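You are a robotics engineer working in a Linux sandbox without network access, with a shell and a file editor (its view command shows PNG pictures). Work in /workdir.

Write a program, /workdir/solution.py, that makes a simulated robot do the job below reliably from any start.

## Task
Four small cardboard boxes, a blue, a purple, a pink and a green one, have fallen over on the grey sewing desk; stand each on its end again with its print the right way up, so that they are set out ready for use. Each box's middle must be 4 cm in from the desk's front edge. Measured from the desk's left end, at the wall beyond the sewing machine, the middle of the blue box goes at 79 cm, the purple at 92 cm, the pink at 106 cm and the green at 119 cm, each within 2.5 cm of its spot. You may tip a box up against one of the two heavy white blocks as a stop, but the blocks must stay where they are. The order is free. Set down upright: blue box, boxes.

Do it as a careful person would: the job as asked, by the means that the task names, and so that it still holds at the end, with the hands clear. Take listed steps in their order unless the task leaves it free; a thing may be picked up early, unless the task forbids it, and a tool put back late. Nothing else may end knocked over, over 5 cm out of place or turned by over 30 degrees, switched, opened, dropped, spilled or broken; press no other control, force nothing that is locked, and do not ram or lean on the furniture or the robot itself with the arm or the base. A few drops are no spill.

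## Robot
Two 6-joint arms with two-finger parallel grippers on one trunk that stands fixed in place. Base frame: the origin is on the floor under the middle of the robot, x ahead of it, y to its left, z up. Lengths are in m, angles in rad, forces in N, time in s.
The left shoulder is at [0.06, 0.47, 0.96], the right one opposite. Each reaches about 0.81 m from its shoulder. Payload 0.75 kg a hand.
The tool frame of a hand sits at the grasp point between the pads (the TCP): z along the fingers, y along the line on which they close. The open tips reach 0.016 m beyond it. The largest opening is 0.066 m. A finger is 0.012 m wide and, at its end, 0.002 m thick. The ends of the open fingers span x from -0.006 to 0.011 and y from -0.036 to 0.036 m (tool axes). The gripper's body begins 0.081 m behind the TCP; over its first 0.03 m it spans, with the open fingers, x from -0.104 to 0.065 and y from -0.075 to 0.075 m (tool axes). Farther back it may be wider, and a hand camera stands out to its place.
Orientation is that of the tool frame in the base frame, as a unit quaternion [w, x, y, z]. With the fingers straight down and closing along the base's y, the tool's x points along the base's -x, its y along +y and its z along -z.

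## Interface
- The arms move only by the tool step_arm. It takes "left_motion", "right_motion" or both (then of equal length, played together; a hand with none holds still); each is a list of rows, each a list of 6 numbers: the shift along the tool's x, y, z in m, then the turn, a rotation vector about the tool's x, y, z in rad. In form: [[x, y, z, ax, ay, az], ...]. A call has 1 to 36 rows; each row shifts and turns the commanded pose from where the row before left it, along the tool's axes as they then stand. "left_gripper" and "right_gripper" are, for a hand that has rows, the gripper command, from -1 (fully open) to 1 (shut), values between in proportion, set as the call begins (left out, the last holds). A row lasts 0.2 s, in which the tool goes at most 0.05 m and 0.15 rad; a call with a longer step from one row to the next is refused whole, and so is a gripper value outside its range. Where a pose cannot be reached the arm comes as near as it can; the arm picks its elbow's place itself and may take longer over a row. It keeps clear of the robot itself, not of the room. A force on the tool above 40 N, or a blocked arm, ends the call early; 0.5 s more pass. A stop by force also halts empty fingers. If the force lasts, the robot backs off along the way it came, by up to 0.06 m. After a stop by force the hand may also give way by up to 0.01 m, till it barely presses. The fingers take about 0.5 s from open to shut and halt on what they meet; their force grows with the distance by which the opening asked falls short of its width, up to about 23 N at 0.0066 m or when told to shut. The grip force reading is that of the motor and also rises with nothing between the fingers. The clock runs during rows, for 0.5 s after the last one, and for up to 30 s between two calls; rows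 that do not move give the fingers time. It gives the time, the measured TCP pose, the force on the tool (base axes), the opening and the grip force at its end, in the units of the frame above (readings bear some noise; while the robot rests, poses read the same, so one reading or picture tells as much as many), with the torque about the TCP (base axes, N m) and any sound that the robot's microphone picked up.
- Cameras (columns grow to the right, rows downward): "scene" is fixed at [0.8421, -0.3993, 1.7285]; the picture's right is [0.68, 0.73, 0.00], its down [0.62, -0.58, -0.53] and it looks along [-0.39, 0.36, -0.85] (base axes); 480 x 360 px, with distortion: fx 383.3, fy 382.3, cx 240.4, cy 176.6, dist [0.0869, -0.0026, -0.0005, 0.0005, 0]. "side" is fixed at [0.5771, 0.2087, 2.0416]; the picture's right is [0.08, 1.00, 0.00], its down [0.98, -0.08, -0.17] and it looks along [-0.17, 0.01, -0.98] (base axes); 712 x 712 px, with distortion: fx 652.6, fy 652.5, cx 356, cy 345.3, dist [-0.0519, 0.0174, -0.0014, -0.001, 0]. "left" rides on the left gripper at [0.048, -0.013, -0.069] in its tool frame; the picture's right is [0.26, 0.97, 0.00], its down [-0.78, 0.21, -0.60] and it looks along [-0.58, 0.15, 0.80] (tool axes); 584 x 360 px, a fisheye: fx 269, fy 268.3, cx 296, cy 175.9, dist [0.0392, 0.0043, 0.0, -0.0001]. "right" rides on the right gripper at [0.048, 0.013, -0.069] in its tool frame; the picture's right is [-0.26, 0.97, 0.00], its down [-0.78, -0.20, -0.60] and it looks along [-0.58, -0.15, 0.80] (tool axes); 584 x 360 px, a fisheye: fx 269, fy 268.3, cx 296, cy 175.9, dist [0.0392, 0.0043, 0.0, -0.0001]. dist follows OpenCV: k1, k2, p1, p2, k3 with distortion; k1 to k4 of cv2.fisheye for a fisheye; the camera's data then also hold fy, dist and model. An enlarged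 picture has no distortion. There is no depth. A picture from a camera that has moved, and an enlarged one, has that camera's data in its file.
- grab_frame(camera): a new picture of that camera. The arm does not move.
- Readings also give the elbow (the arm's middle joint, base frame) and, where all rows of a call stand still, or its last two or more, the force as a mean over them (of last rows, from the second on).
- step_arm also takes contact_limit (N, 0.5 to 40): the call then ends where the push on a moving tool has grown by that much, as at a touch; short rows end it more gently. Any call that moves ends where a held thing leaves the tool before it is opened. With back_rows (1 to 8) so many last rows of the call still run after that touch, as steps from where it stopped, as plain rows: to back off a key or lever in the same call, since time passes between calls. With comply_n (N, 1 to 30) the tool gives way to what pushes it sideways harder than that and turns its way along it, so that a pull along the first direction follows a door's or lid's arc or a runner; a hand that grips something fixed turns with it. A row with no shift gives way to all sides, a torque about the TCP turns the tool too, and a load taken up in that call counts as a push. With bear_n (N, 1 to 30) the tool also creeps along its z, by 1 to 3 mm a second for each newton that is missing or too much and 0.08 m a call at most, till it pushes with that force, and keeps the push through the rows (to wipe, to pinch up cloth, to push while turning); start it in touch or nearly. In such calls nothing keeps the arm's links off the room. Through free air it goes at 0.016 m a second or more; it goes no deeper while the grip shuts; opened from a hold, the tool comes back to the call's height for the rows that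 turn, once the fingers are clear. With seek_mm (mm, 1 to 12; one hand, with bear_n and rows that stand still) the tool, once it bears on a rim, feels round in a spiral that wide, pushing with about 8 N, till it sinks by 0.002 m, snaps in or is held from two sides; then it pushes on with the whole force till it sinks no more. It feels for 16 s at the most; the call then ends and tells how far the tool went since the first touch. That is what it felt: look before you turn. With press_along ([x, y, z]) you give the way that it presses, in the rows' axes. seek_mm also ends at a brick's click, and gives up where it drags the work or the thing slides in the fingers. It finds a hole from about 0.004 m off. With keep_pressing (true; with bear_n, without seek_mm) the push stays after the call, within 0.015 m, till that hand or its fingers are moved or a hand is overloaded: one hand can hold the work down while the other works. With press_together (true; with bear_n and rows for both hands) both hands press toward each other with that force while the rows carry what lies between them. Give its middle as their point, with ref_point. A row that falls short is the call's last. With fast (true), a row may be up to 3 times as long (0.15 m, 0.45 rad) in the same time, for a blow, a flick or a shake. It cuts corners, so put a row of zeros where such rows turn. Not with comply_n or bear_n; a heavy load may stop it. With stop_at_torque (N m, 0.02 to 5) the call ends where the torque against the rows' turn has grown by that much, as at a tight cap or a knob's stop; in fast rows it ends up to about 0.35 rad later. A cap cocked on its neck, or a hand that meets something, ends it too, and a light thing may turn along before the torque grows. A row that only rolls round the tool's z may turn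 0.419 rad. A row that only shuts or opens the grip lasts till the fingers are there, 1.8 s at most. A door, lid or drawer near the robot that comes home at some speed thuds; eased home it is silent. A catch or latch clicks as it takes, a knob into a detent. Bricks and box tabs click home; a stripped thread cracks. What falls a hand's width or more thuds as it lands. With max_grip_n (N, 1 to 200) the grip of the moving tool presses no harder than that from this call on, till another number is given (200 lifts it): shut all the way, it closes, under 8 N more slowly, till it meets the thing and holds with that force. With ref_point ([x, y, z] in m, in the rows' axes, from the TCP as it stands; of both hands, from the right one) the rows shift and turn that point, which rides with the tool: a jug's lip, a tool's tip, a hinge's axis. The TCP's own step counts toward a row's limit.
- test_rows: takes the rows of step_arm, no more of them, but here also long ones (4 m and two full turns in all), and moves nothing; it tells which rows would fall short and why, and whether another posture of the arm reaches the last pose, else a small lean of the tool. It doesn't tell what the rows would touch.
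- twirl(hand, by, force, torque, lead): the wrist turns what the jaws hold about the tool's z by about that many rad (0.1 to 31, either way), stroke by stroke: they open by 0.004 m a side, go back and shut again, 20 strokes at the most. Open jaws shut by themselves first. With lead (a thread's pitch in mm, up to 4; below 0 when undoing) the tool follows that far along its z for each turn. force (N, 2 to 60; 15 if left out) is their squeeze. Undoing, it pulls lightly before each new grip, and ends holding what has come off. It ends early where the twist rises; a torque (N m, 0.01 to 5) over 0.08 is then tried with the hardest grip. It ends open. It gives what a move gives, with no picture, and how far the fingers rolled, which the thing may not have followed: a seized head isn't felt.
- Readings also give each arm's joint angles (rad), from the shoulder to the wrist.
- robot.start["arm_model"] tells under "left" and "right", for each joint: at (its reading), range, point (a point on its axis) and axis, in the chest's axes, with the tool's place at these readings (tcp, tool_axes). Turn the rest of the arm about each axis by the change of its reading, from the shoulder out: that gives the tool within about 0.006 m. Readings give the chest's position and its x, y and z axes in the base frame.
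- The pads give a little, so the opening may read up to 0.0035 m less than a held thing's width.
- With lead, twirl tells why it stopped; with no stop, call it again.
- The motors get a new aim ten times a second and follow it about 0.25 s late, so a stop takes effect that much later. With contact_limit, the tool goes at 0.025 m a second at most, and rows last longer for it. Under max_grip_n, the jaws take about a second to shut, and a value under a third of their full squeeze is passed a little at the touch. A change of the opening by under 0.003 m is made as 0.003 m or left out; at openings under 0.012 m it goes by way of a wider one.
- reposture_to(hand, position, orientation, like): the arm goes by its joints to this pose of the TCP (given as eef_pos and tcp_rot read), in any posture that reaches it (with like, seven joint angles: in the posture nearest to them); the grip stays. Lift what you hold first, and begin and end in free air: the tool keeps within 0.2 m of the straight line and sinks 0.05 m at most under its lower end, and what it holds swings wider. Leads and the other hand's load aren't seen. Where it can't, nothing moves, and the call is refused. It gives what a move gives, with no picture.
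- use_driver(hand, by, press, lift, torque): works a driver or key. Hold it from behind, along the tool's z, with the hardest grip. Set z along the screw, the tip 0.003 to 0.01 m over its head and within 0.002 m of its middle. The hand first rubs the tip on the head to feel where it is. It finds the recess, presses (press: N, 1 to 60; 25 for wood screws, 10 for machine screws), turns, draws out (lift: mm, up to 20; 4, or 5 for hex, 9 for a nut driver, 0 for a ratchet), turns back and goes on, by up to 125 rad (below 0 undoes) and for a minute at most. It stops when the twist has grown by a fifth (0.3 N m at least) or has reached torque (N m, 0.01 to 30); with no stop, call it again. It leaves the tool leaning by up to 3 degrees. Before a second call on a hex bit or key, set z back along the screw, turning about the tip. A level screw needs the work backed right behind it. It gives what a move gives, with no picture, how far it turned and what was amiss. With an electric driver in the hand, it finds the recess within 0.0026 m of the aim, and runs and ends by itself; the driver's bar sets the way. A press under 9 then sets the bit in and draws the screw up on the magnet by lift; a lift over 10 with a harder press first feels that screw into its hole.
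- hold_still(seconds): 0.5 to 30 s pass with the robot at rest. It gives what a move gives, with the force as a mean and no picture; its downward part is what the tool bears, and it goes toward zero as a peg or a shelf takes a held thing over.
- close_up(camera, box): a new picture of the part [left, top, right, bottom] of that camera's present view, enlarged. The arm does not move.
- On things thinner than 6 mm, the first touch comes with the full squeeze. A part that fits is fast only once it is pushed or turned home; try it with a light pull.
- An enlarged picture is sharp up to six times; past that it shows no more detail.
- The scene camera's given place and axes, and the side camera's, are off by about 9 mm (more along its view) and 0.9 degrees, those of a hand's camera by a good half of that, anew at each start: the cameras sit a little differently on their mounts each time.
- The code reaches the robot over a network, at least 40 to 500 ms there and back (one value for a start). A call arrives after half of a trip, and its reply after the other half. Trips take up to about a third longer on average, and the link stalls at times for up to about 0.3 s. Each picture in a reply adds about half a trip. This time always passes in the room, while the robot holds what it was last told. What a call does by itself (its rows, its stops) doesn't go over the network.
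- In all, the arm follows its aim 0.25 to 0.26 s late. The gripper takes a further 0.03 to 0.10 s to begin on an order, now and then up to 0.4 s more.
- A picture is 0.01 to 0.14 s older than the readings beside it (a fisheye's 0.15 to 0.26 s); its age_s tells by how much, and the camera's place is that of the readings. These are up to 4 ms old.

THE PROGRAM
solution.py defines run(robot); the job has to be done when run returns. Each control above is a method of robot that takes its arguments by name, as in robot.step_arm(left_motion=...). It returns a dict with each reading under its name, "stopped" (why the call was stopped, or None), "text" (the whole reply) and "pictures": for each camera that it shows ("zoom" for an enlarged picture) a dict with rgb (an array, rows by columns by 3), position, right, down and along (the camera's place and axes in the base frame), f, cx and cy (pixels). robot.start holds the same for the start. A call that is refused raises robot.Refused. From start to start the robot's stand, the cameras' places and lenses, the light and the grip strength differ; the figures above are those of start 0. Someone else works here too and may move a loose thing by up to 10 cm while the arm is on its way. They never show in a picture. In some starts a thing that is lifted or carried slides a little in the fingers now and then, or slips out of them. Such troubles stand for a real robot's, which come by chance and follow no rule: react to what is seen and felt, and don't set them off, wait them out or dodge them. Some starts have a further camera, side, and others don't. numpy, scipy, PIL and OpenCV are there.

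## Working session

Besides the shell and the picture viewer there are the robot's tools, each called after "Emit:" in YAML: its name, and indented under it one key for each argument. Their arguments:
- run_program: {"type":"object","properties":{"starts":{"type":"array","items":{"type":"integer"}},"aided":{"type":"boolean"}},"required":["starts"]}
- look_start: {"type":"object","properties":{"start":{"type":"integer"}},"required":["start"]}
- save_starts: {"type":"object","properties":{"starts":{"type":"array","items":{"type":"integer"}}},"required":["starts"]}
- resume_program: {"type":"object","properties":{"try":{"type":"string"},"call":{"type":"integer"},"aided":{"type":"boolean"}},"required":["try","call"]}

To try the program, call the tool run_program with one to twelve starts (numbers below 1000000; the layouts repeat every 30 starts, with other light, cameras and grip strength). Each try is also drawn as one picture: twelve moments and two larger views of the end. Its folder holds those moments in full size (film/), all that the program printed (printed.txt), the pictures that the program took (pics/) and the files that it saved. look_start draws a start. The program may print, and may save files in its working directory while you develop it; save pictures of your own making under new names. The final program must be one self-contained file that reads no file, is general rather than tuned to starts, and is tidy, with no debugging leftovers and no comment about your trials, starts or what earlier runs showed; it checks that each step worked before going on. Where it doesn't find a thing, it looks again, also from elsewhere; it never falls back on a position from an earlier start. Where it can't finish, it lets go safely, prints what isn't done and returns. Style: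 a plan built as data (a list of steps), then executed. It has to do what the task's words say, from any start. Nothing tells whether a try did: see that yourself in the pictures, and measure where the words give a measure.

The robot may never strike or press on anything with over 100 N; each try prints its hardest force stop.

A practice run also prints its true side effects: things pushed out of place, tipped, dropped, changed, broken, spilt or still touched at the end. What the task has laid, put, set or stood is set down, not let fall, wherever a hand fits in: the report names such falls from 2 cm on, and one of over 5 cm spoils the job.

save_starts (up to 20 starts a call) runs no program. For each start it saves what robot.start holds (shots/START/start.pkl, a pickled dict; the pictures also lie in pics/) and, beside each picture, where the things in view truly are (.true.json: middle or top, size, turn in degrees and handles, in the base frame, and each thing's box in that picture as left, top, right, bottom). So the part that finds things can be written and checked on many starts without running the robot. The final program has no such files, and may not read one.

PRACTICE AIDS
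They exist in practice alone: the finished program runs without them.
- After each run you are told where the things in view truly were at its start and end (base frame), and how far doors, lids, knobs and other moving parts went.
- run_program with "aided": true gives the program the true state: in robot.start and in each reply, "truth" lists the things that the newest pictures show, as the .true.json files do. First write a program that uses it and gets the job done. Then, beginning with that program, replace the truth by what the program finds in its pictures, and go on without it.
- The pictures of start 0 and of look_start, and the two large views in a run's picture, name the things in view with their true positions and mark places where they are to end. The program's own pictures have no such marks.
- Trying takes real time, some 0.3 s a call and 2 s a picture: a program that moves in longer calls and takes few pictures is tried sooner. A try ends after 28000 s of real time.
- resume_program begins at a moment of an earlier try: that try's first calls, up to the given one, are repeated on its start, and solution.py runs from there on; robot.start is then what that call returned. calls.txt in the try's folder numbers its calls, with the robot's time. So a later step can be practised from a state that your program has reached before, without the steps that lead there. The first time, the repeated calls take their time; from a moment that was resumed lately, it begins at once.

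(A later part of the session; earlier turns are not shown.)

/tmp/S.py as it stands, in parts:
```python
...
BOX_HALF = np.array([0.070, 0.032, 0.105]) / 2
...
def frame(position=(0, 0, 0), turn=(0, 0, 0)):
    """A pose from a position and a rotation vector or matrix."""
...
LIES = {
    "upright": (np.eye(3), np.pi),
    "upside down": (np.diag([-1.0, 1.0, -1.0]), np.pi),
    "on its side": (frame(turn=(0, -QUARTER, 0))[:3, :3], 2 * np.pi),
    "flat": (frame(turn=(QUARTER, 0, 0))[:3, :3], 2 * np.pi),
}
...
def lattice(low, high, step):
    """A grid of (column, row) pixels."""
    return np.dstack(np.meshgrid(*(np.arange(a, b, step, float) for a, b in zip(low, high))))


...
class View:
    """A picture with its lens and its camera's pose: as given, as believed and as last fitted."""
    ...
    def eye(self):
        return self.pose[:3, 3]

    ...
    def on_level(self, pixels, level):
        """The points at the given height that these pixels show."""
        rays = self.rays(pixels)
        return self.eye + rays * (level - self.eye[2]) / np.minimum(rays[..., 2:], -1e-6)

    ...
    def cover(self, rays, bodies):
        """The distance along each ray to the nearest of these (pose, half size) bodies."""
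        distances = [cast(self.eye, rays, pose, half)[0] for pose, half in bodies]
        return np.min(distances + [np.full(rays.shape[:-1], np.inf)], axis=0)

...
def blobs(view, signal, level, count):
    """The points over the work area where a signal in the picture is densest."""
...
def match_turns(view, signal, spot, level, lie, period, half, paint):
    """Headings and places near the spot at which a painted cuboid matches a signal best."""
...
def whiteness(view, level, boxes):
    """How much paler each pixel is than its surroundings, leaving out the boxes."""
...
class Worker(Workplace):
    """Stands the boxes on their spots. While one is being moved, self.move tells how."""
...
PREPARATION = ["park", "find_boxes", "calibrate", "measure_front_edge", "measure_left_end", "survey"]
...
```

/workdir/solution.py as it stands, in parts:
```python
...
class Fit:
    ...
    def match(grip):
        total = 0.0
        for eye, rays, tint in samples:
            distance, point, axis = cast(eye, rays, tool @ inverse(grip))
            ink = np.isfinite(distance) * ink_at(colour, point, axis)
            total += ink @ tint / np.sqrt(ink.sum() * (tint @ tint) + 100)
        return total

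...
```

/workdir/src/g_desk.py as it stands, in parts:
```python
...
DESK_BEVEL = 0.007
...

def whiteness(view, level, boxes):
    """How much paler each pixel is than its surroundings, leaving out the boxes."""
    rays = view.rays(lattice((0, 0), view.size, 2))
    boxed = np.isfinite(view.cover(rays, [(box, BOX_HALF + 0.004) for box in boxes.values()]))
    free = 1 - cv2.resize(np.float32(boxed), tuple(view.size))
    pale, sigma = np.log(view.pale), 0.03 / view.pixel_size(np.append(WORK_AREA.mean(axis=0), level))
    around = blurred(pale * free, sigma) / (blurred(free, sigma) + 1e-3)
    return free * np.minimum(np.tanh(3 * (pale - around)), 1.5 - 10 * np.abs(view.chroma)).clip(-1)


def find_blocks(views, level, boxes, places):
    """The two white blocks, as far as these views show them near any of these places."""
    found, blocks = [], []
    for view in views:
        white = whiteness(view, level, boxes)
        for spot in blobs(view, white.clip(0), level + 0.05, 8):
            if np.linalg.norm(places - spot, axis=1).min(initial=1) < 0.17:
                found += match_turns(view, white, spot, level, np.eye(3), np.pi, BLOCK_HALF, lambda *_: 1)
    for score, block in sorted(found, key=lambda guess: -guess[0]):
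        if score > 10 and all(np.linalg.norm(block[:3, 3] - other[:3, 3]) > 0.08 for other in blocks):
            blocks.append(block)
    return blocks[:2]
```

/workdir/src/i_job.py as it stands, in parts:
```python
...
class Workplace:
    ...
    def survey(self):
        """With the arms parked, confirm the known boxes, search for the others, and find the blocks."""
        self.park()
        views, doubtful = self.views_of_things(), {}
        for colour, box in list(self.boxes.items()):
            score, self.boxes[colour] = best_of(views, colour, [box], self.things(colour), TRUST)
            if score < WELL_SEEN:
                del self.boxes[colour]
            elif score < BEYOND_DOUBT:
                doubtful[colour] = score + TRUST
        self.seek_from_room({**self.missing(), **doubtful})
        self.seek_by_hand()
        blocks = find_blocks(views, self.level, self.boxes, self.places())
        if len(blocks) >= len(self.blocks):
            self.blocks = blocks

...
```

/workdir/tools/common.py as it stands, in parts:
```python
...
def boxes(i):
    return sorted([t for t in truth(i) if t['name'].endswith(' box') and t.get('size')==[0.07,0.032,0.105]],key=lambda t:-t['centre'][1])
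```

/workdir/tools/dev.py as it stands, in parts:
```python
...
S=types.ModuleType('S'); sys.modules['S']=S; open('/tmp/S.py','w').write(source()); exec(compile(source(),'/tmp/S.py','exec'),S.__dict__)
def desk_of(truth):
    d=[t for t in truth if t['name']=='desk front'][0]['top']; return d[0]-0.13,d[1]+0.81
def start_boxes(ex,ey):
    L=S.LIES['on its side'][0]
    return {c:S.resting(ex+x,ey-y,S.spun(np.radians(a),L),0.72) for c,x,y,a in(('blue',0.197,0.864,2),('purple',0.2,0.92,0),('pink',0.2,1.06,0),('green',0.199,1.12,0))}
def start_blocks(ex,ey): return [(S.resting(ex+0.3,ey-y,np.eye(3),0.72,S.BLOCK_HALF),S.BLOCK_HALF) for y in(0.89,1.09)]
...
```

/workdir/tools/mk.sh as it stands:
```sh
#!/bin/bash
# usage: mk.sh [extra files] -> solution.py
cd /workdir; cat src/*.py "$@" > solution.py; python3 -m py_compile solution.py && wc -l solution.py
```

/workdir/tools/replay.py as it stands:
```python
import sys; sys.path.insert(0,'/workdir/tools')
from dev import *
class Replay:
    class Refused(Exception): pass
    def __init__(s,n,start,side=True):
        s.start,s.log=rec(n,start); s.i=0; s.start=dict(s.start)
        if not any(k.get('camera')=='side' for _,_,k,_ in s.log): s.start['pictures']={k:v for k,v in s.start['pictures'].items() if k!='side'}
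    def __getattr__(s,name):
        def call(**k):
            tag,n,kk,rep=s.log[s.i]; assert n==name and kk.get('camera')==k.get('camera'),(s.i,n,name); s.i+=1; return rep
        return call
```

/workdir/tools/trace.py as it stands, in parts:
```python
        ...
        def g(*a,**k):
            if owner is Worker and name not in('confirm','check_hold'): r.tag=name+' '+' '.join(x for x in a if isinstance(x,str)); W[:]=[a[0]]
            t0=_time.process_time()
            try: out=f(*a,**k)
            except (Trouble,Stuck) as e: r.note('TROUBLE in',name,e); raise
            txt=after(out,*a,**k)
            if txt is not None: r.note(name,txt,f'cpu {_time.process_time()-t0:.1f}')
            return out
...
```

Emit:
run_program:
  starts: [41,42,43]
  aided: true

```text
start 41: the program ran to its end; ended at 477 s after 261 calls; force stops 0; side effects: none; picture: runs/023_start41/film.png
truly, at the start (base frame, m): fabric dye box middle [0.487, 0.126, 0.755], turned -88.0 degrees; desk front top [0.42, 0.18, 0.72], turned -90.0 degrees; fabric dye box middle [0.489, -0.13, 0.755], turned 88.0 degrees; fabric dye box middle [0.49, 0.07, 0.755], turned 159.0 degrees; colour sheets box middle [0.49, -0.07, 0.755], turned -167.0 degrees; salt block middle [0.59, 0.1, 0.75], turned -90.0 degrees
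truly, at the end (base frame, m): fabric dye box middle [0.33, 0.202, 0.772], turned 90.0 degrees; desk front top [0.42, 0.18, 0.72], turned -90.0 degrees; fabric dye box middle [0.33, -0.201, 0.772], turned -90.0 degrees; fabric dye box middle [0.333, 0.064, 0.772], turned 89.0 degrees; colour sheets box middle [0.329, -0.07, 0.772], turned -90.0 degrees
truly, parts that move: right sewing drawer slides from 0 (shut) to 360 (open) mm: 0 at the start, 0 to 0 on the way, 0 at the end; clothes peg jaw turns from 0 (shut) to 18 (open) degrees: -0 at the start, -0 to -0 on the way, -0 at the end; clothes peg jaw turns from 0 (shut) to 18 (open) degrees: -0 at the start, -0 to -0 on the way, -0 at the end; clothes peg jaw turns from 0 (shut) to 18 (open) degrees: -0 at the start, -0 to -0 on the way, -0 at the end; contact plate of the iron dock slides from 0 (shut) to 4 (open) mm: -0 at the start, -0 to -0 on the way, -0 at the end; top desk drawer slides from 0 (shut) to 400 (open) mm: 0 at the start, 0 to 0 on the way, 0 at the end; stitch dial turns from 0 (shut) to 180 (open) degrees: 0 at the start, 0 to 0 on the way, 0 at the end; clutch dial turns from 0 (shut) to 90 (open) degrees: 0 at the start, 0 to 0 on the way, 0 at the end
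the right arm was stopped in row 8 (right hand): the held thing left the tool; looking again
all four boxes stand on their spots

start 42: the program ran to its end; ended at 432 s after 239 calls; force stops 0; side effects: none; picture: runs/023_start42/film.png
truly, at the start (base frame, m): fabric dye box middle [0.487, 0.176, 0.755], turned 92.0 degrees; desk front top [0.42, 0.23, 0.72], turned -90.0 degrees; fabric dye box middle [0.489, -0.08, 0.755], turned 88.0 degrees; fabric dye box middle [0.49, 0.12, 0.755], turned 159.0 degrees; colour sheets box middle [0.49, -0.02, 0.755], turned -167.0 degrees
truly, at the end (base frame, m): fabric dye box middle [0.329, 0.246, 0.772], turned 90.0 degrees; desk front top [0.42, 0.23, 0.72], turned -90.0 degrees; fabric dye box middle [0.327, -0.153, 0.772], turned -90.0 degrees; fabric dye box middle [0.329, 0.116, 0.772], turned -90.0 degrees; colour sheets box middle [0.327, -0.023, 0.772], turned -89.0 degrees
truly, parts that move: right sewing drawer slides from 0 (shut) to 360 (open) mm: 0 at the start, 0 to 0 on the way, 0 at the end; clothes peg jaw turns from 0 (shut) to 18 (open) degrees: -0 at the start, -0 to -0 on the way, -0 at the end; clothes peg jaw turns from 0 (shut) to 18 (open) degrees: -0 at the start, -0 to -0 on the way, -0 at the end; clothes peg jaw turns from 0 (shut) to 18 (open) degrees: -0 at the start, -0 to -0 on the way, -0 at the end; contact plate of the iron dock slides from 0 (shut) to 4 (open) mm: -0 at the start, -0 to -0 on the way, -0 at the end; clothes peg jaw turns from 0 (shut) to 18 (open) degrees: -0 at the start, -0 to -0 on the way, -0 at the end; stitch dial turns from 0 (shut) to 180 (open) degrees: 0 at the start, 0 to 0 on the way, 0 at the end; clutch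 dial turns from 0 (shut) to 90 (open) degrees: 0 at the start, 0 to 0 on the way, 0 at the end
all four boxes stand on their spots

start 43: the program ran to its end; ended at 442 s after 239 calls; force stops 0; side effects: none; picture: runs/023_start43/film.png
truly, at the start (base frame, m): fabric dye box middle [0.487, 0.126, 0.755], turned -88.0 degrees; desk front top [0.42, 0.18, 0.72], turned -90.0 degrees; fabric dye box middle [0.489, -0.13, 0.755], turned 1.0 degrees; fabric dye box middle [0.49, 0.07, 0.755], turned 159.0 degrees; colour sheets box middle [0.49, -0.07, 0.755], turned -167.0 degrees; salt block middle [0.59, 0.1, 0.75], turned -90.0 degrees
truly, at the end (base frame, m): fabric dye box middle [0.327, 0.194, 0.772], turned 89.0 degrees; desk front top [0.42, 0.18, 0.72], turned -90.0 degrees; fabric dye box middle [0.33, -0.207, 0.772], turned -91.0 degrees; fabric dye box middle [0.328, 0.063, 0.772], turned 90.0 degrees; colour sheets box middle [0.33, -0.075, 0.772], turned -90.0 degrees
truly, parts that move: clothes peg jaw turns from 0 (shut) to 18 (open) degrees: -0 at the start, -0 to -0 on the way, -0 at the end; right sewing drawer slides from 0 (shut) to 360 (open) mm: 0 at the start, 0 to 0 on the way, 0 at the end; clothes peg jaw turns from 0 (shut) to 18 (open) degrees: -0 at the start, -0 to -0 on the way, -0 at the end; clothes peg jaw turns from 0 (shut) to 18 (open) degrees: -0 at the start, -0 to -0 on the way, -0 at the end; contact plate of the iron dock slides from 0 (shut) to 4 (open) mm: -0 at the start, -0 to -0 on the way, -0 at the end; stitch dial turns from 0 (shut) to 180 (open) degrees: 0 at the start, 0 to 0 on the way, 0 at the end; clutch dial turns from 0 (shut) to 90 (open) degrees: 0 at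 the start, 0 to 0 on the way, 0 at the end; sewing machine switch turns from 0 (shut) to 50 (open) degrees: -0 at the start, -0 to -0 on the way, -0 at the end
all four boxes stand on their spots
```

```bash
cd /workdir && python3 tools/brief.py 23 | cut -c1-150; for s in 41 42 43; do grep -c search runs/023_start$s/notes.txt; grep search runs/023_start$s/notes.txt | awk '{for(i=1;i<=NF;i++) if($i ~ /\]$/ && i>3){printf "%s%s:%s ", $1,$3,$(i+1); break}} END{print ""}' | cut -c1-700; done
```

```text
41 map [-1. -2. -2.] lv -2 edge -2 end -2 [-2 -1  0 11] 0.010 off 2 7 1 1  |  2.82l30->-60/13 1.69l70->-20/23 1.80r40->-50/23 1.72r70->-20/23 2.22r60-
      [128] fit_held purple 0.91 moved [ 0.8  0.  -1.5] 5.2 open 0.0319 F 8.0 err [-0.2 -0.6 -6.7] yaw 90.0 tilt 5 mine 6 hand [ 2.8 -2.8 -1.8] low 10
      [212] TROUBLE in move the right arm was stopped in row 8 (right hand): the held thing left the tool
      [212] TROUBLE in carry the right arm was stopped in row 8 (right hand): the held thing left the tool
42 map [-3. -1. -3.] lv -3 edge -5 end -3 [-2 -2 -2  1] 0.017 off 4 4 4 4  |  2.77l30->-60/13 1.20l60->-30/23 2.10r30->-60/13 0.87r30->-60/-1 1.96r70-
      [161] fit_held green 0.88 moved [13.6  0.  -3.9] 0.5 open 0.0316 F 8.8 err [-3.1 -0.7 -3.4] yaw 91.0 tilt 90 mine 90 hand [-2.  -0.9 -1.8] low -
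      [225] fit_held pink 0.82 moved [3.6 0.  5. ] -0.1 open 0.0312 F 7.7 err [-3.  -0.7 -3.9] yaw -40.0 tilt 32 mine 32 hand [-0.1  1.2  0. ] low 8
43 map [ 0.  5. -1.] lv -1 edge 0 end -1 [-8 -8 -5  4] 0.013 off 7 7 5 7  |  2.80l30->-60/13 1.67l70->-20/23 2.09r30->-60/13 1.71r70->-20/23
14
[4]blue:0.85 [4]purple:0.95 [4]pink:0.89 [4]green:0.84 [140]purple:0.90 [140]pink:0.87 [184]pink:0.88 [184]green:0.35 [184]green:0.36 [184]green:0.32 [186]green:0.31 [186]green:0.21 [191]green:0.96 [218]pink:0.90 
15
[4]blue:0.70 [4]blue:0.41 [4]blue:0.42 [4]blue:0.41 [4]purple:0.89 [4]pink:0.87 [4]green:0.89 [141]purple:0.93 [141]pink:0.86 [190]pink:0.86 [190]green:0.22 [190]green:0.34 [192]green:0.31 [192]green:0.44 [197]green:0.85 
11
[4]blue:0.74 [4]purple:0.82 [4]pink:0.86 [4]green:0.86 [145]purple:0.89 [145]pink:0.88 [190]pink:0.90 [190]green:0.31 [190]green:0.31 [192]green:0.34 [197]green:0.87 
```

```bash
cd /workdir; cat > /tmp/e.py <<'E'
import sys,re; sys.path.insert(0,'/workdir/tools')
from replay import *
import multiprocessing as mp
def one(a):
    r=Replay(*a); w=S.Worker(r)
    for s in S.PREPARATION[:3]: getattr(w,s)()
    ex,ey=desk_of(r.start['truth']); err=np.mean([w.boxes[c][:3,3]-b[:3,3] for c,b in start_boxes(ex,ey).items()],axis=0)
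    Z=[(i,rep) for i,(tag,name,k,rep) in enumerate(r.log) if name=='close_up' and tag.startswith('survey') and r.log[i-1][1]=='step_arm']
    out=f'{a[1]} '; TB=[b for b,_ in start_blocks(ex,ey)]; ims=[]
    for i,rep in Z[:3]:
        v=S.View(rep['pictures']['zoom'],w.cameras[0]); boxes={}
        for n,t in enumerate(t for t in rep['truth'] if t.get('size')==[0.07,0.032,0.105]):
            boxes[n]=S.frame(t['centre']+err,(0,0,np.radians(t['yaw'])) if t['tilt']<5 else S.LIES['on its side'][0])
        white=S.whiteness(v,w.level,boxes); F=[]
        for spot in S.blobs(v,white.clip(0),w.level+0.05,8):
            sc,b=max(S.match_turns(v,white,spot,w.level,np.eye(3),np.pi,S.BLOCK_HALF,lambda *_:1),key=lambda g:g[0])
            real=min(np.linalg.norm(b[:2,3]-t[:2,3]) for t in TB)<0.03
            if real or (sc>7 and min(np.linalg.norm(x[:3,3]-spot) for x in list(boxes.values())+TB)<0.17): F.append(f'{sc:.0f}'+('' if real else f'F({b[0,3]-ex:.2f},{b[1,3]:.2f})'))
        out+='| '+' '.join(F)+' '
    return out
with mp.Pool(2) as p: print('\n'.join(p.map(one,[(20,s) for s in range(24,32)]+[(21,s) for s in range(32,37)],1)))
E
OMP_NUM_THREADS=1 python3 /tmp/e.py
```

```text
24 | 21 20 13F(0.05,-0.12) 11F(0.05,0.13) | 22 20 13F(0.05,-0.12) 14F(0.04,0.35) 11F(0.05,0.07) | 23 20 14F(0.05,0.36) 13F(0.05,-0.12) 13F(-0.01,-0.04) 
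25 | 20 20 8F(0.06,0.00) 7F(0.06,-0.08) | 21 20 12F(-0.02,0.20) 11F(0.05,0.33) 14F(-0.08,0.38) | 21 20 12F(-0.02,0.20) 11F(0.05,0.33) 13F(-0.08,0.38) 
26 | 17 16 8F(0.06,-0.02) 8F(0.06,-0.04) 7F(0.41,0.12) | 18 17 12F(0.06,0.31) | 20 17 12F(0.06,0.32) 
27 | 18 15F(0.05,0.14) 16 7F(0.28,0.17) | 19 17F(0.05,0.21) 16 13F(0.05,0.12) | 20 16F(0.06,0.23) 16 12F(0.05,-0.06) 
28 | 20 18 15F(0.06,0.13) | 20 15F(0.05,0.16) 18 8F(0.28,0.17) | 20 18 14F(0.05,0.07) 11F(-0.05,0.34) 12F(-0.05,0.34) 
29 | 19 18 14F(0.05,0.12) | 21 22F(-0.06,0.29) 18 14F(0.05,0.06) | 21 23F(-0.06,0.29) 18 11F(0.05,-0.06) 
30 | 19 17 12F(0.07,-0.10) 11F(0.08,0.20) | 21 17 12F(0.07,-0.09) 14F(0.08,0.37) 17F(-0.11,0.29) 17F(-0.12,0.29) 11F(0.08,0.12) | 22 17 12F(0.07,-0.09) 13F(0.07,0.37) 17F(-0.12,0.28) 17F(-0.12,0.29) 
31 | 19 18 12F(0.05,-0.09) 12F(0.07,0.18) | 21 18 12F(0.05,-0.09) 12F(0.07,0.12) 9F(0.08,0.37) | 22 18 12F(0.05,-0.09) 12F(0.05,-0.08) 9F(0.03,0.43) 
32 | 21 19 12F(0.06,0.14) | 22 19 11F(0.05,0.16) 11F(0.05,-0.03) | 22 19 12F(0.05,0.06) 
33 | 19 19 | 19 19 13F(-0.04,0.26) 11F(0.05,0.42) | 20 19 13F(-0.04,0.26) 11F(0.05,0.41) 
34 | 18 16F(0.07,0.18) 17 10F(0.07,-0.07) | 20 17F(0.07,0.18) 17 10F(0.07,-0.17) | 20 17 14F(0.07,0.10) 
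35 | 21 21 12F(0.05,0.14) 10 | 22 21 10F(0.05,0.34) 12F(0.05,0.06) | 22 21 10F(0.05,0.34) 10F(0.05,-0.06) 
36 | 18 17 14F(0.04,0.19) 13F(0.04,-0.07) | 19 17 14F(0.04,0.12) 13F(0.04,-0.06) 8F(0.05,0.36) | 22 17 13F(0.04,-0.06) 13F(0.04,-0.02) 8F(0.04,0.35) 
```

```bash
cd /workdir && python3 - <<'E'
def rep(s,a,b,n=1):
    assert s.count(a)==n,(a,s.count(a)); return s.replace(a,b)
p='src/g_desk.py'; s=open(p).read()
s=rep(s,'''def whiteness(view, level, boxes):
    """How much paler each pixel is than its surroundings, leaving out the boxes."""
    rays = view.rays(lattice((0, 0), view.size, 2))
    boxed = np.isfinite(view.cover(rays, [(box, BOX_HALF + 0.004) for box in boxes.values()]))
    free = 1 - cv2.resize(np.float32(boxed), tuple(view.size))
''','''def whiteness(view, level, front, boxes):
    """How much paler each pixel is than its surroundings, leaving out the boxes and the floor."""
    pixels = lattice((0, 0), view.size, 2)
    clear = np.isinf(view.cover(view.rays(pixels), [(box, BOX_HALF + 0.004) for box in boxes.values()]))
    on_desk = view.on_level(pixels, level)[..., 0] > front + 2 * DESK_BEVEL
    free = cv2.resize(np.float32(clear & on_desk), tuple(view.size))
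''')
s=rep(s,"def find_blocks(views, level, boxes, places):","def find_blocks(views, level, front, boxes, places):")
s=rep(s,"whiteness(view, level, boxes)","whiteness(view, level, front, boxes)")
open(p,'w').write(s)
p='src/i_job.py'; s=open(p).read()
s=rep(s,"find_blocks(views, self.level, self.boxes,","find_blocks(views, self.level, self.front, self.boxes,")
open(p,'w').write(s)
E
sed -i 's/S.whiteness(v,w.level,boxes)/S.whiteness(v,w.level,ex+err[0],boxes)/' /tmp/e.py; OMP_NUM_THREADS=1 python3 /tmp/e.py
```

```text
24 | 21 20 | 22 20 | 23 20 
25 | 20 20 | 21 20 8F(0.42,0.24) | 21 20 8F(0.43,0.24) 
26 | 17 16 7F(0.41,0.12) | 18 17 9F(0.46,0.13) 11F(0.49,-0.05) | 20 17 9F(0.46,0.13) 11F(0.49,-0.05) 
27 | 18 16 7F(0.28,0.17) | 19 16 9F(0.42,0.20) 8F(0.28,0.17) | 20 16 8F(0.28,0.17) 
28 | 20 18 | 20 18 8F(0.28,0.17) | 20 18 
29 | 19 18 | 21 18 | 21 18 
30 | 19 17 | 21 17 8F(0.44,0.26) | 22 17 8F(0.44,0.26) 
31 | 19 18 | 21 18 8F(0.43,0.25) | 22 18 8F(0.43,0.25) 
32 | 21 19 9F(0.29,0.15) | 22 19 8F(0.42,0.19) 8F(0.28,0.16) | 22 19 8F(0.42,0.20) 
33 | 19 19 | 19 19 7F(0.42,0.27) | 20 19 7F(0.42,0.26) 
34 | 18 17 | 20 17 | 20 17 
35 | 21 21 10 | 22 21 9 | 22 21 9 
36 | 18 17 | 19 17 | 22 17 
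```

```bash
cd /workdir && sed -i 's/if score > 10 and all/if score > 12 and all/' src/g_desk.py && tools/mk.sh && python3 - <<'E'
import ast,re,collections
s=open('solution.py').read(); t=ast.parse(s); W=collections.Counter(re.findall(r'\w+',s))
names=set()
for n in ast.walk(t):
    if isinstance(n,(ast.FunctionDef,ast.ClassDef)): names.add(n.name)
    elif isinstance(n,ast.Name) and isinstance(n.ctx,ast.Store): names.add(n.id)
    elif isinstance(n,ast.Attribute) and isinstance(n.ctx,ast.Store): names.add(n.attr)
    elif isinstance(n,ast.alias): names.add(n.name)
    elif isinstance(n,ast.arg): names.add(n.arg)
print('once:',[n for n in names if W[n]<2])
for f in ast.walk(t):
    if isinstance(f,ast.FunctionDef):
        st={n.id for n in ast.walk(f) if isinstance(n,ast.Name) and isinstance(n.ctx,ast.Store)}|{a.arg for a in f.args.args}
        ld={n.id for n in ast.walk(f) if isinstance(n,ast.Name) and isinstance(n.ctx,ast.Load)}
        u=st-ld-{'_','self'}
        if u: print(f.name,u)
L=s.split('\n'); print(len(L),'lines; >100:',sum(len(l)>100 for l in L),'>105:',sum(len(l)>105 for l in L))
for i,l in enumerate(L):
    if len(l)>108: print(i+1,len(l),l[:60])
for i,l in enumerate(L):
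    if re.match(r'(def|class|@|# ---)',l) and i>2 and not L[i-1].startswith('@') and not (L[i-1]=='' and L[i-2]=='') and not L[i-2].startswith('# ---'): print('blank',i+1,l[:50])
E
sed -n '/^# -.* moving the boxes/,$p' solution.py
```

```text
1540 solution.py
once: ['run', 'numpy']
release {'colour'}
1541 lines; >100: 38 >105: 10
614 109         result = max(result, fitted(likeliest_grip(views, co
781 110         return self.linkage.tool(np.clip(angles, Linkage.lea
1341 112         return np.array([(*self.spot(colour), heading, 0, 0)
blank 315 # ------------------------------------------------
blank 617 # ------------------------------------------------
blank 669 # ------------------------------------------------
blank 869 class FixedCamera:
blank 920 # ------------------------------------------------
blank 971 # ------------------------------------------------
blank 1130 # ------------------------------------------------
# ---------------------------------------------------------------- moving the boxes

GRIP_FORCE = 10
PLACED_WITHIN, GOOD_ENOUGH = 0.01, 0.018
RISKY = 4.0
HEADINGS = np.radians(np.arange(-180, 180, 15))


class Worker(Workplace):
    """Stands the boxes on their spots. While one is being moved, self.move tells how."""

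    def __init__(self, robot):
        super().__init__(robot)
        self.move, self.failed = None, []

    def is_placed(self, colour, within):
        box = self.boxes.get(colour)
        return (box is not None and self.left_end is not None and lie_of(box) == "upright"
                and np.linalg.norm(box[:2, 3] - self.spot(colour)) < within)

    def planner(self, colour):
        return Planner(self.things(colour), self.level, self.front)

    def on_spot(self, colour):
        """The states in which a box is done, and their costs: facing the front is best."""
        return np.array([(*self.spot(colour), heading, 0, 0) for heading in HEADINGS]), np.abs(np.cos(HEADINGS))

    def aside(self, colour):
        """Free states nearby, each at the cost of getting the box from there onto its spot."""
        planner, near = self.planner(colour), self.boxes[colour][:2, 3]
        states = np.array(list(product(self.front + np.arange(0.08, 0.21, 0.04),
                                       near[1] + np.arange(-0.12, 0.13, 0.04),
                                       HEADINGS[::2], (0, -QUARTER, QUARTER), [0])))
        states = states[planner.box_gaps(posed(states, self.level)) > 0.015]
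        costs = np.minimum(planner.ease(self.arms, states, self.on_spot(colour)), RISKY)
        return states, costs + np.linalg.norm(states[:, :2] - near, axis=1)

    def choose_move(self, colour):
        """Plan a move to the box's spot or, where that is safer, to a better place to start from."""
        if colour not in self.boxes:
            raise Stuck(f"the {colour} box is not to be seen")
        if lie_of(self.boxes[colour]) == "flat":
            raise Stuck(f"the {colour} box lies flat, too wide for the fingers")
        planner, start = self.planner(colour), state_of(self.boxes[colour])
        holds = {arm: planner.grips(arm, start, self.failed) for arm in self.arms}
        moves = [planner.best_move(holds, start, self.on_spot(colour))]
        if not moves[0] or moves[0].cost > RISKY:
            states, costs = self.aside(colour)
            useful = (costs < RISKY) & (np.abs(states - start).max(axis=1) > 0.03)
            moves.append(planner.best_move(holds, start, (states[useful], costs[useful])))
        if not any(moves):
            raise Stuck(f"there is no way to move the {colour} box")
        self.move = min(filter(None, moves), key=lambda move: move.cost)

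    def confirm(self, colour):
        """Look at the box from the hand, and give the tool's pose for the planned grip."""
        view, known, others = self.move.arm.look(), self.boxes[colour], self.things(colour)
        box = refine([view], colour, known, others)
        if judge([view], colour, box, others) < RECOGNISED or not alike(box, known, 0.015):
            raise Trouble(f"the {colour} box is not as it was")
        self.boxes[colour] = box
        return view.believed @ inverse(view.pose) @ box @ self.move.grip

    def confirm_others(self, colour):
        for view, (other, box) in product(self.views_of_things(), self.boxes.items()):
            match, share = overlap(view, other, box, self.things(other))
            if other != colour and share > 0.6 and match < 0.3:
                raise Trouble(f"the {other} box is not where it was")

    def hover(self, colour):
        """Bring the open hand over the box, and see that all is as planned."""
        arm = self.move.arm
        arm.set_fingers(ENTRY_OPENING)
        self.travel(arm, backed_off(self.boxes[colour] @ self.move.grip, 2 * HOVER))
        arm.settle(backed_off(self.confirm(colour), HOVER + 0.005), 0.003)
        self.confirm_others(colour)

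    def reach_for(self, colour):
        """Bring the fingers round the box, narrowing them on the way to spare its neighbours."""
        arm, tool = self.move.arm, self.confirm(colour)
        depth = (BOX_HALF - np.abs(self.move.grip[:3, 3]))[[0, 2]].min()
        arm.settle(backed_off(tool, depth + 0.02))
        arm.move(backed_off(tool, depth), step=0.006)
        arm.set_fingers(PICK_OPENING)
        arm.settle(tool, 0.003, step=0.006)

    def grip(self, colour):
        self.move.arm.set_fingers(0, GRIP_FORCE)
        self.move.holding = True
        self.check_hold(colour)

    def check_hold(self, colour):
        """See how the box sits in the fingers, and tell whether it has slid."""
        move, arm = self.move, self.move.arm
        if abs(arm.opening - HELD_OPENING) > 0.005:
            raise Trouble(f"the {colour} box is not in the fingers")
        before, self.boxes[colour] = move.grip, arm.pose @ inverse(move.grip)
        room_views = self.close_ups(self.boxes[colour][:3, 3], (0.09, 0.09, 0.03))
        score, grip, box = fit_held(arm.look(empty=False), room_views, colour, before, self.things(colour))
        if score > WELL_SEEN:
            move.grip, self.boxes[colour] = grip, box
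        return not alike(move.grip, before, 0.007)

    def plan_onward(self, colour, goals):
        """Plan afresh from where the held box is now."""
        move, box = self.move, self.boxes[colour]
        start = state_of(box)
        start[4] = max(box[2, 3] - half_height(box) - self.level, 0)
        onward = self.planner(colour).best_move({move.arm: (move.grip[None], np.zeros(1))}, start, goals)
        if not onward:
            raise Trouble(f"there is no way on with the {colour} box as it is held")
        move.route, move.goals = onward.route, goals

    def carry(self, colour):
        """Follow the route to just over its end; if the box slides in the fingers, plan afresh."""
        move = self.move
        for _ in range(12):
            start, end = move.route[:2]
            count = int(np.abs(end - start)[2:4].max() / 0.085) + 2
            move.arm.move(*posed(np.linspace(start, end, count)[1:], self.level) @ move.grip)
            move.route = move.route[1:]
            if self.check_hold(colour):
                self.plan_onward(colour, move.goals)
            if len(move.route) == 2:
                return
        raise Trouble(f"the {colour} box keeps sliding in the fingers")

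    def set_down(self, colour):
        """Correct by what the cameras see till the box hangs just over its place, and lower it."""
        arm, goal = self.move.arm, posed(self.move.route[-1], self.level)
        for attempt in range(3):
            seen_grip = inverse(self.boxes[colour]) @ arm.pose
            shift, turn = difference(self.boxes[colour], goal)
            if attempt and np.linalg.norm(shift[:2]) < 0.004 and np.linalg.norm(turn[:2]) < 0.05:
                break
            arm.settle(nudged(goal, 0.01 * UP) @ seen_grip, step=0.008)
            self.check_hold(colour)
        arm.move(nudged(goal, -0.003 * UP) @ inverse(self.boxes[colour]) @ arm.pose, step=0.004, learn=0)
        self.boxes[colour] = goal

    def release(self, colour):
        arm = self.move.arm
        arm.set_fingers(RELEASE_OPENING)
        self.move.holding = False
        arm.move(backed_off(arm.aim), step=0.01)

    def let_go(self, colour):
        """After trouble: put down what is still held, and take the hand straight up."""
        arm = self.move.arm
        if self.move.holding and abs(arm.opening - HELD_OPENING) < 0.005:
            try:
                self.check_hold(colour)
                self.plan_onward(colour, self.aside(colour))
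                self.carry(colour)
                self.set_down(colour)
            except Trouble:
                box = arm.pose @ inverse(self.move.grip)
                with suppress(Trouble):
                    arm.move(nudged(arm.pose, (self.level + half_height(box) - box[2, 3]) * UP),
                             step=0.004, learn=0)
        if self.move.holding:
            self.boxes.pop(colour, None)
            if arm.opening > 0.01:
                arm.set_fingers(RELEASE_OPENING)
        arm.move(nudged(arm.aim, HOVER * UP), step=0.008, learn=0)

    def stand(self, colour, within):
        """Get one box onto its spot, by as many moves as that takes."""
        for _ in range(6):
            if self.is_placed(colour, within):
                return
            self.choose_move(colour)
            pick = self.boxes[colour] @ self.move.grip
            try:
                for step in MOVE_STEPS:
                    getattr(self, step)(colour)
            except Trouble as trouble:
                print(f"{trouble}; looking again")
                self.failed.append(pick)
                self.let_go(colour)
            self.survey()

    def finish(self):
        """Take the hands clear and tell how the job stands."""
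        with suppress(Trouble):
            self.park()
        left = [colour for colour in ORDER if not self.is_placed(colour, GOOD_ENOUGH)]
        print("not done: " + ", ".join(left) if left else "all four boxes stand on their spots")


# ---------------------------------------------------------------- the plan

# The outer box of each pair goes first, which makes room for the hand at the inner one.
ORDER = ("blue", "purple", "green", "pink")
PREPARATION = ["park", "find_boxes", "calibrate", "measure_front_edge", "measure_left_end", "survey"]
MOVE_STEPS = ["hover", "reach_for", "grip", "carry", "set_down", "release"]


def make_plan():
    """The job as (step, arguments). Later rounds take up what was in the way or has been disturbed."""
    rounds = (PLACED_WITHIN, GOOD_ENOUGH, GOOD_ENOUGH)
    return ([(step, ()) for step in PREPARATION]
            + [("stand", (colour, within)) for within in rounds for colour in ORDER])


def execute(worker, step, arguments):
    """Do a step, again if it goes wrong; tell whether the job can go on."""
    for _ in range(3):
        try:
            getattr(worker, step)(*arguments)
            return True
        except Stuck as stuck:
            print(stuck)
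            return True
        except (Trouble, worker.robot.Refused) as trouble:
            print(trouble)
    return False


def run(robot):
    worker = Worker(robot)
    for step, arguments in make_plan():
        if not execute(worker, step, arguments):
            break
    worker.finish()
```

```bash
cd /workdir && cat tools/mk.sh && wc -l src/*.py solution.py && awk 'length > 108 {print FILENAME": "FNR": "length}' src/*.py
```

```text
#!/bin/bash
# usage: mk.sh [extra files] -> solution.py
cd /workdir; cat src/*.py "$@" > solution.py; python3 -m py_compile solution.py && wc -l solution.py
   103 src/a_geometry.py
    89 src/b_print.py
   121 src/c_view.py
   302 src/c_zfit.py
    52 src/d_hand.py
   200 src/e_arm.py
    51 src/f_watch.py
    51 src/g_desk.py
   159 src/h_plan.py
   185 src/i_job.py
   227 src/j_work.py
  1540 solution.py
  3080 total
src/c_zfit.py: 301: 109
src/e_arm.py: 114: 110
src/j_work.py: 28: 112
```

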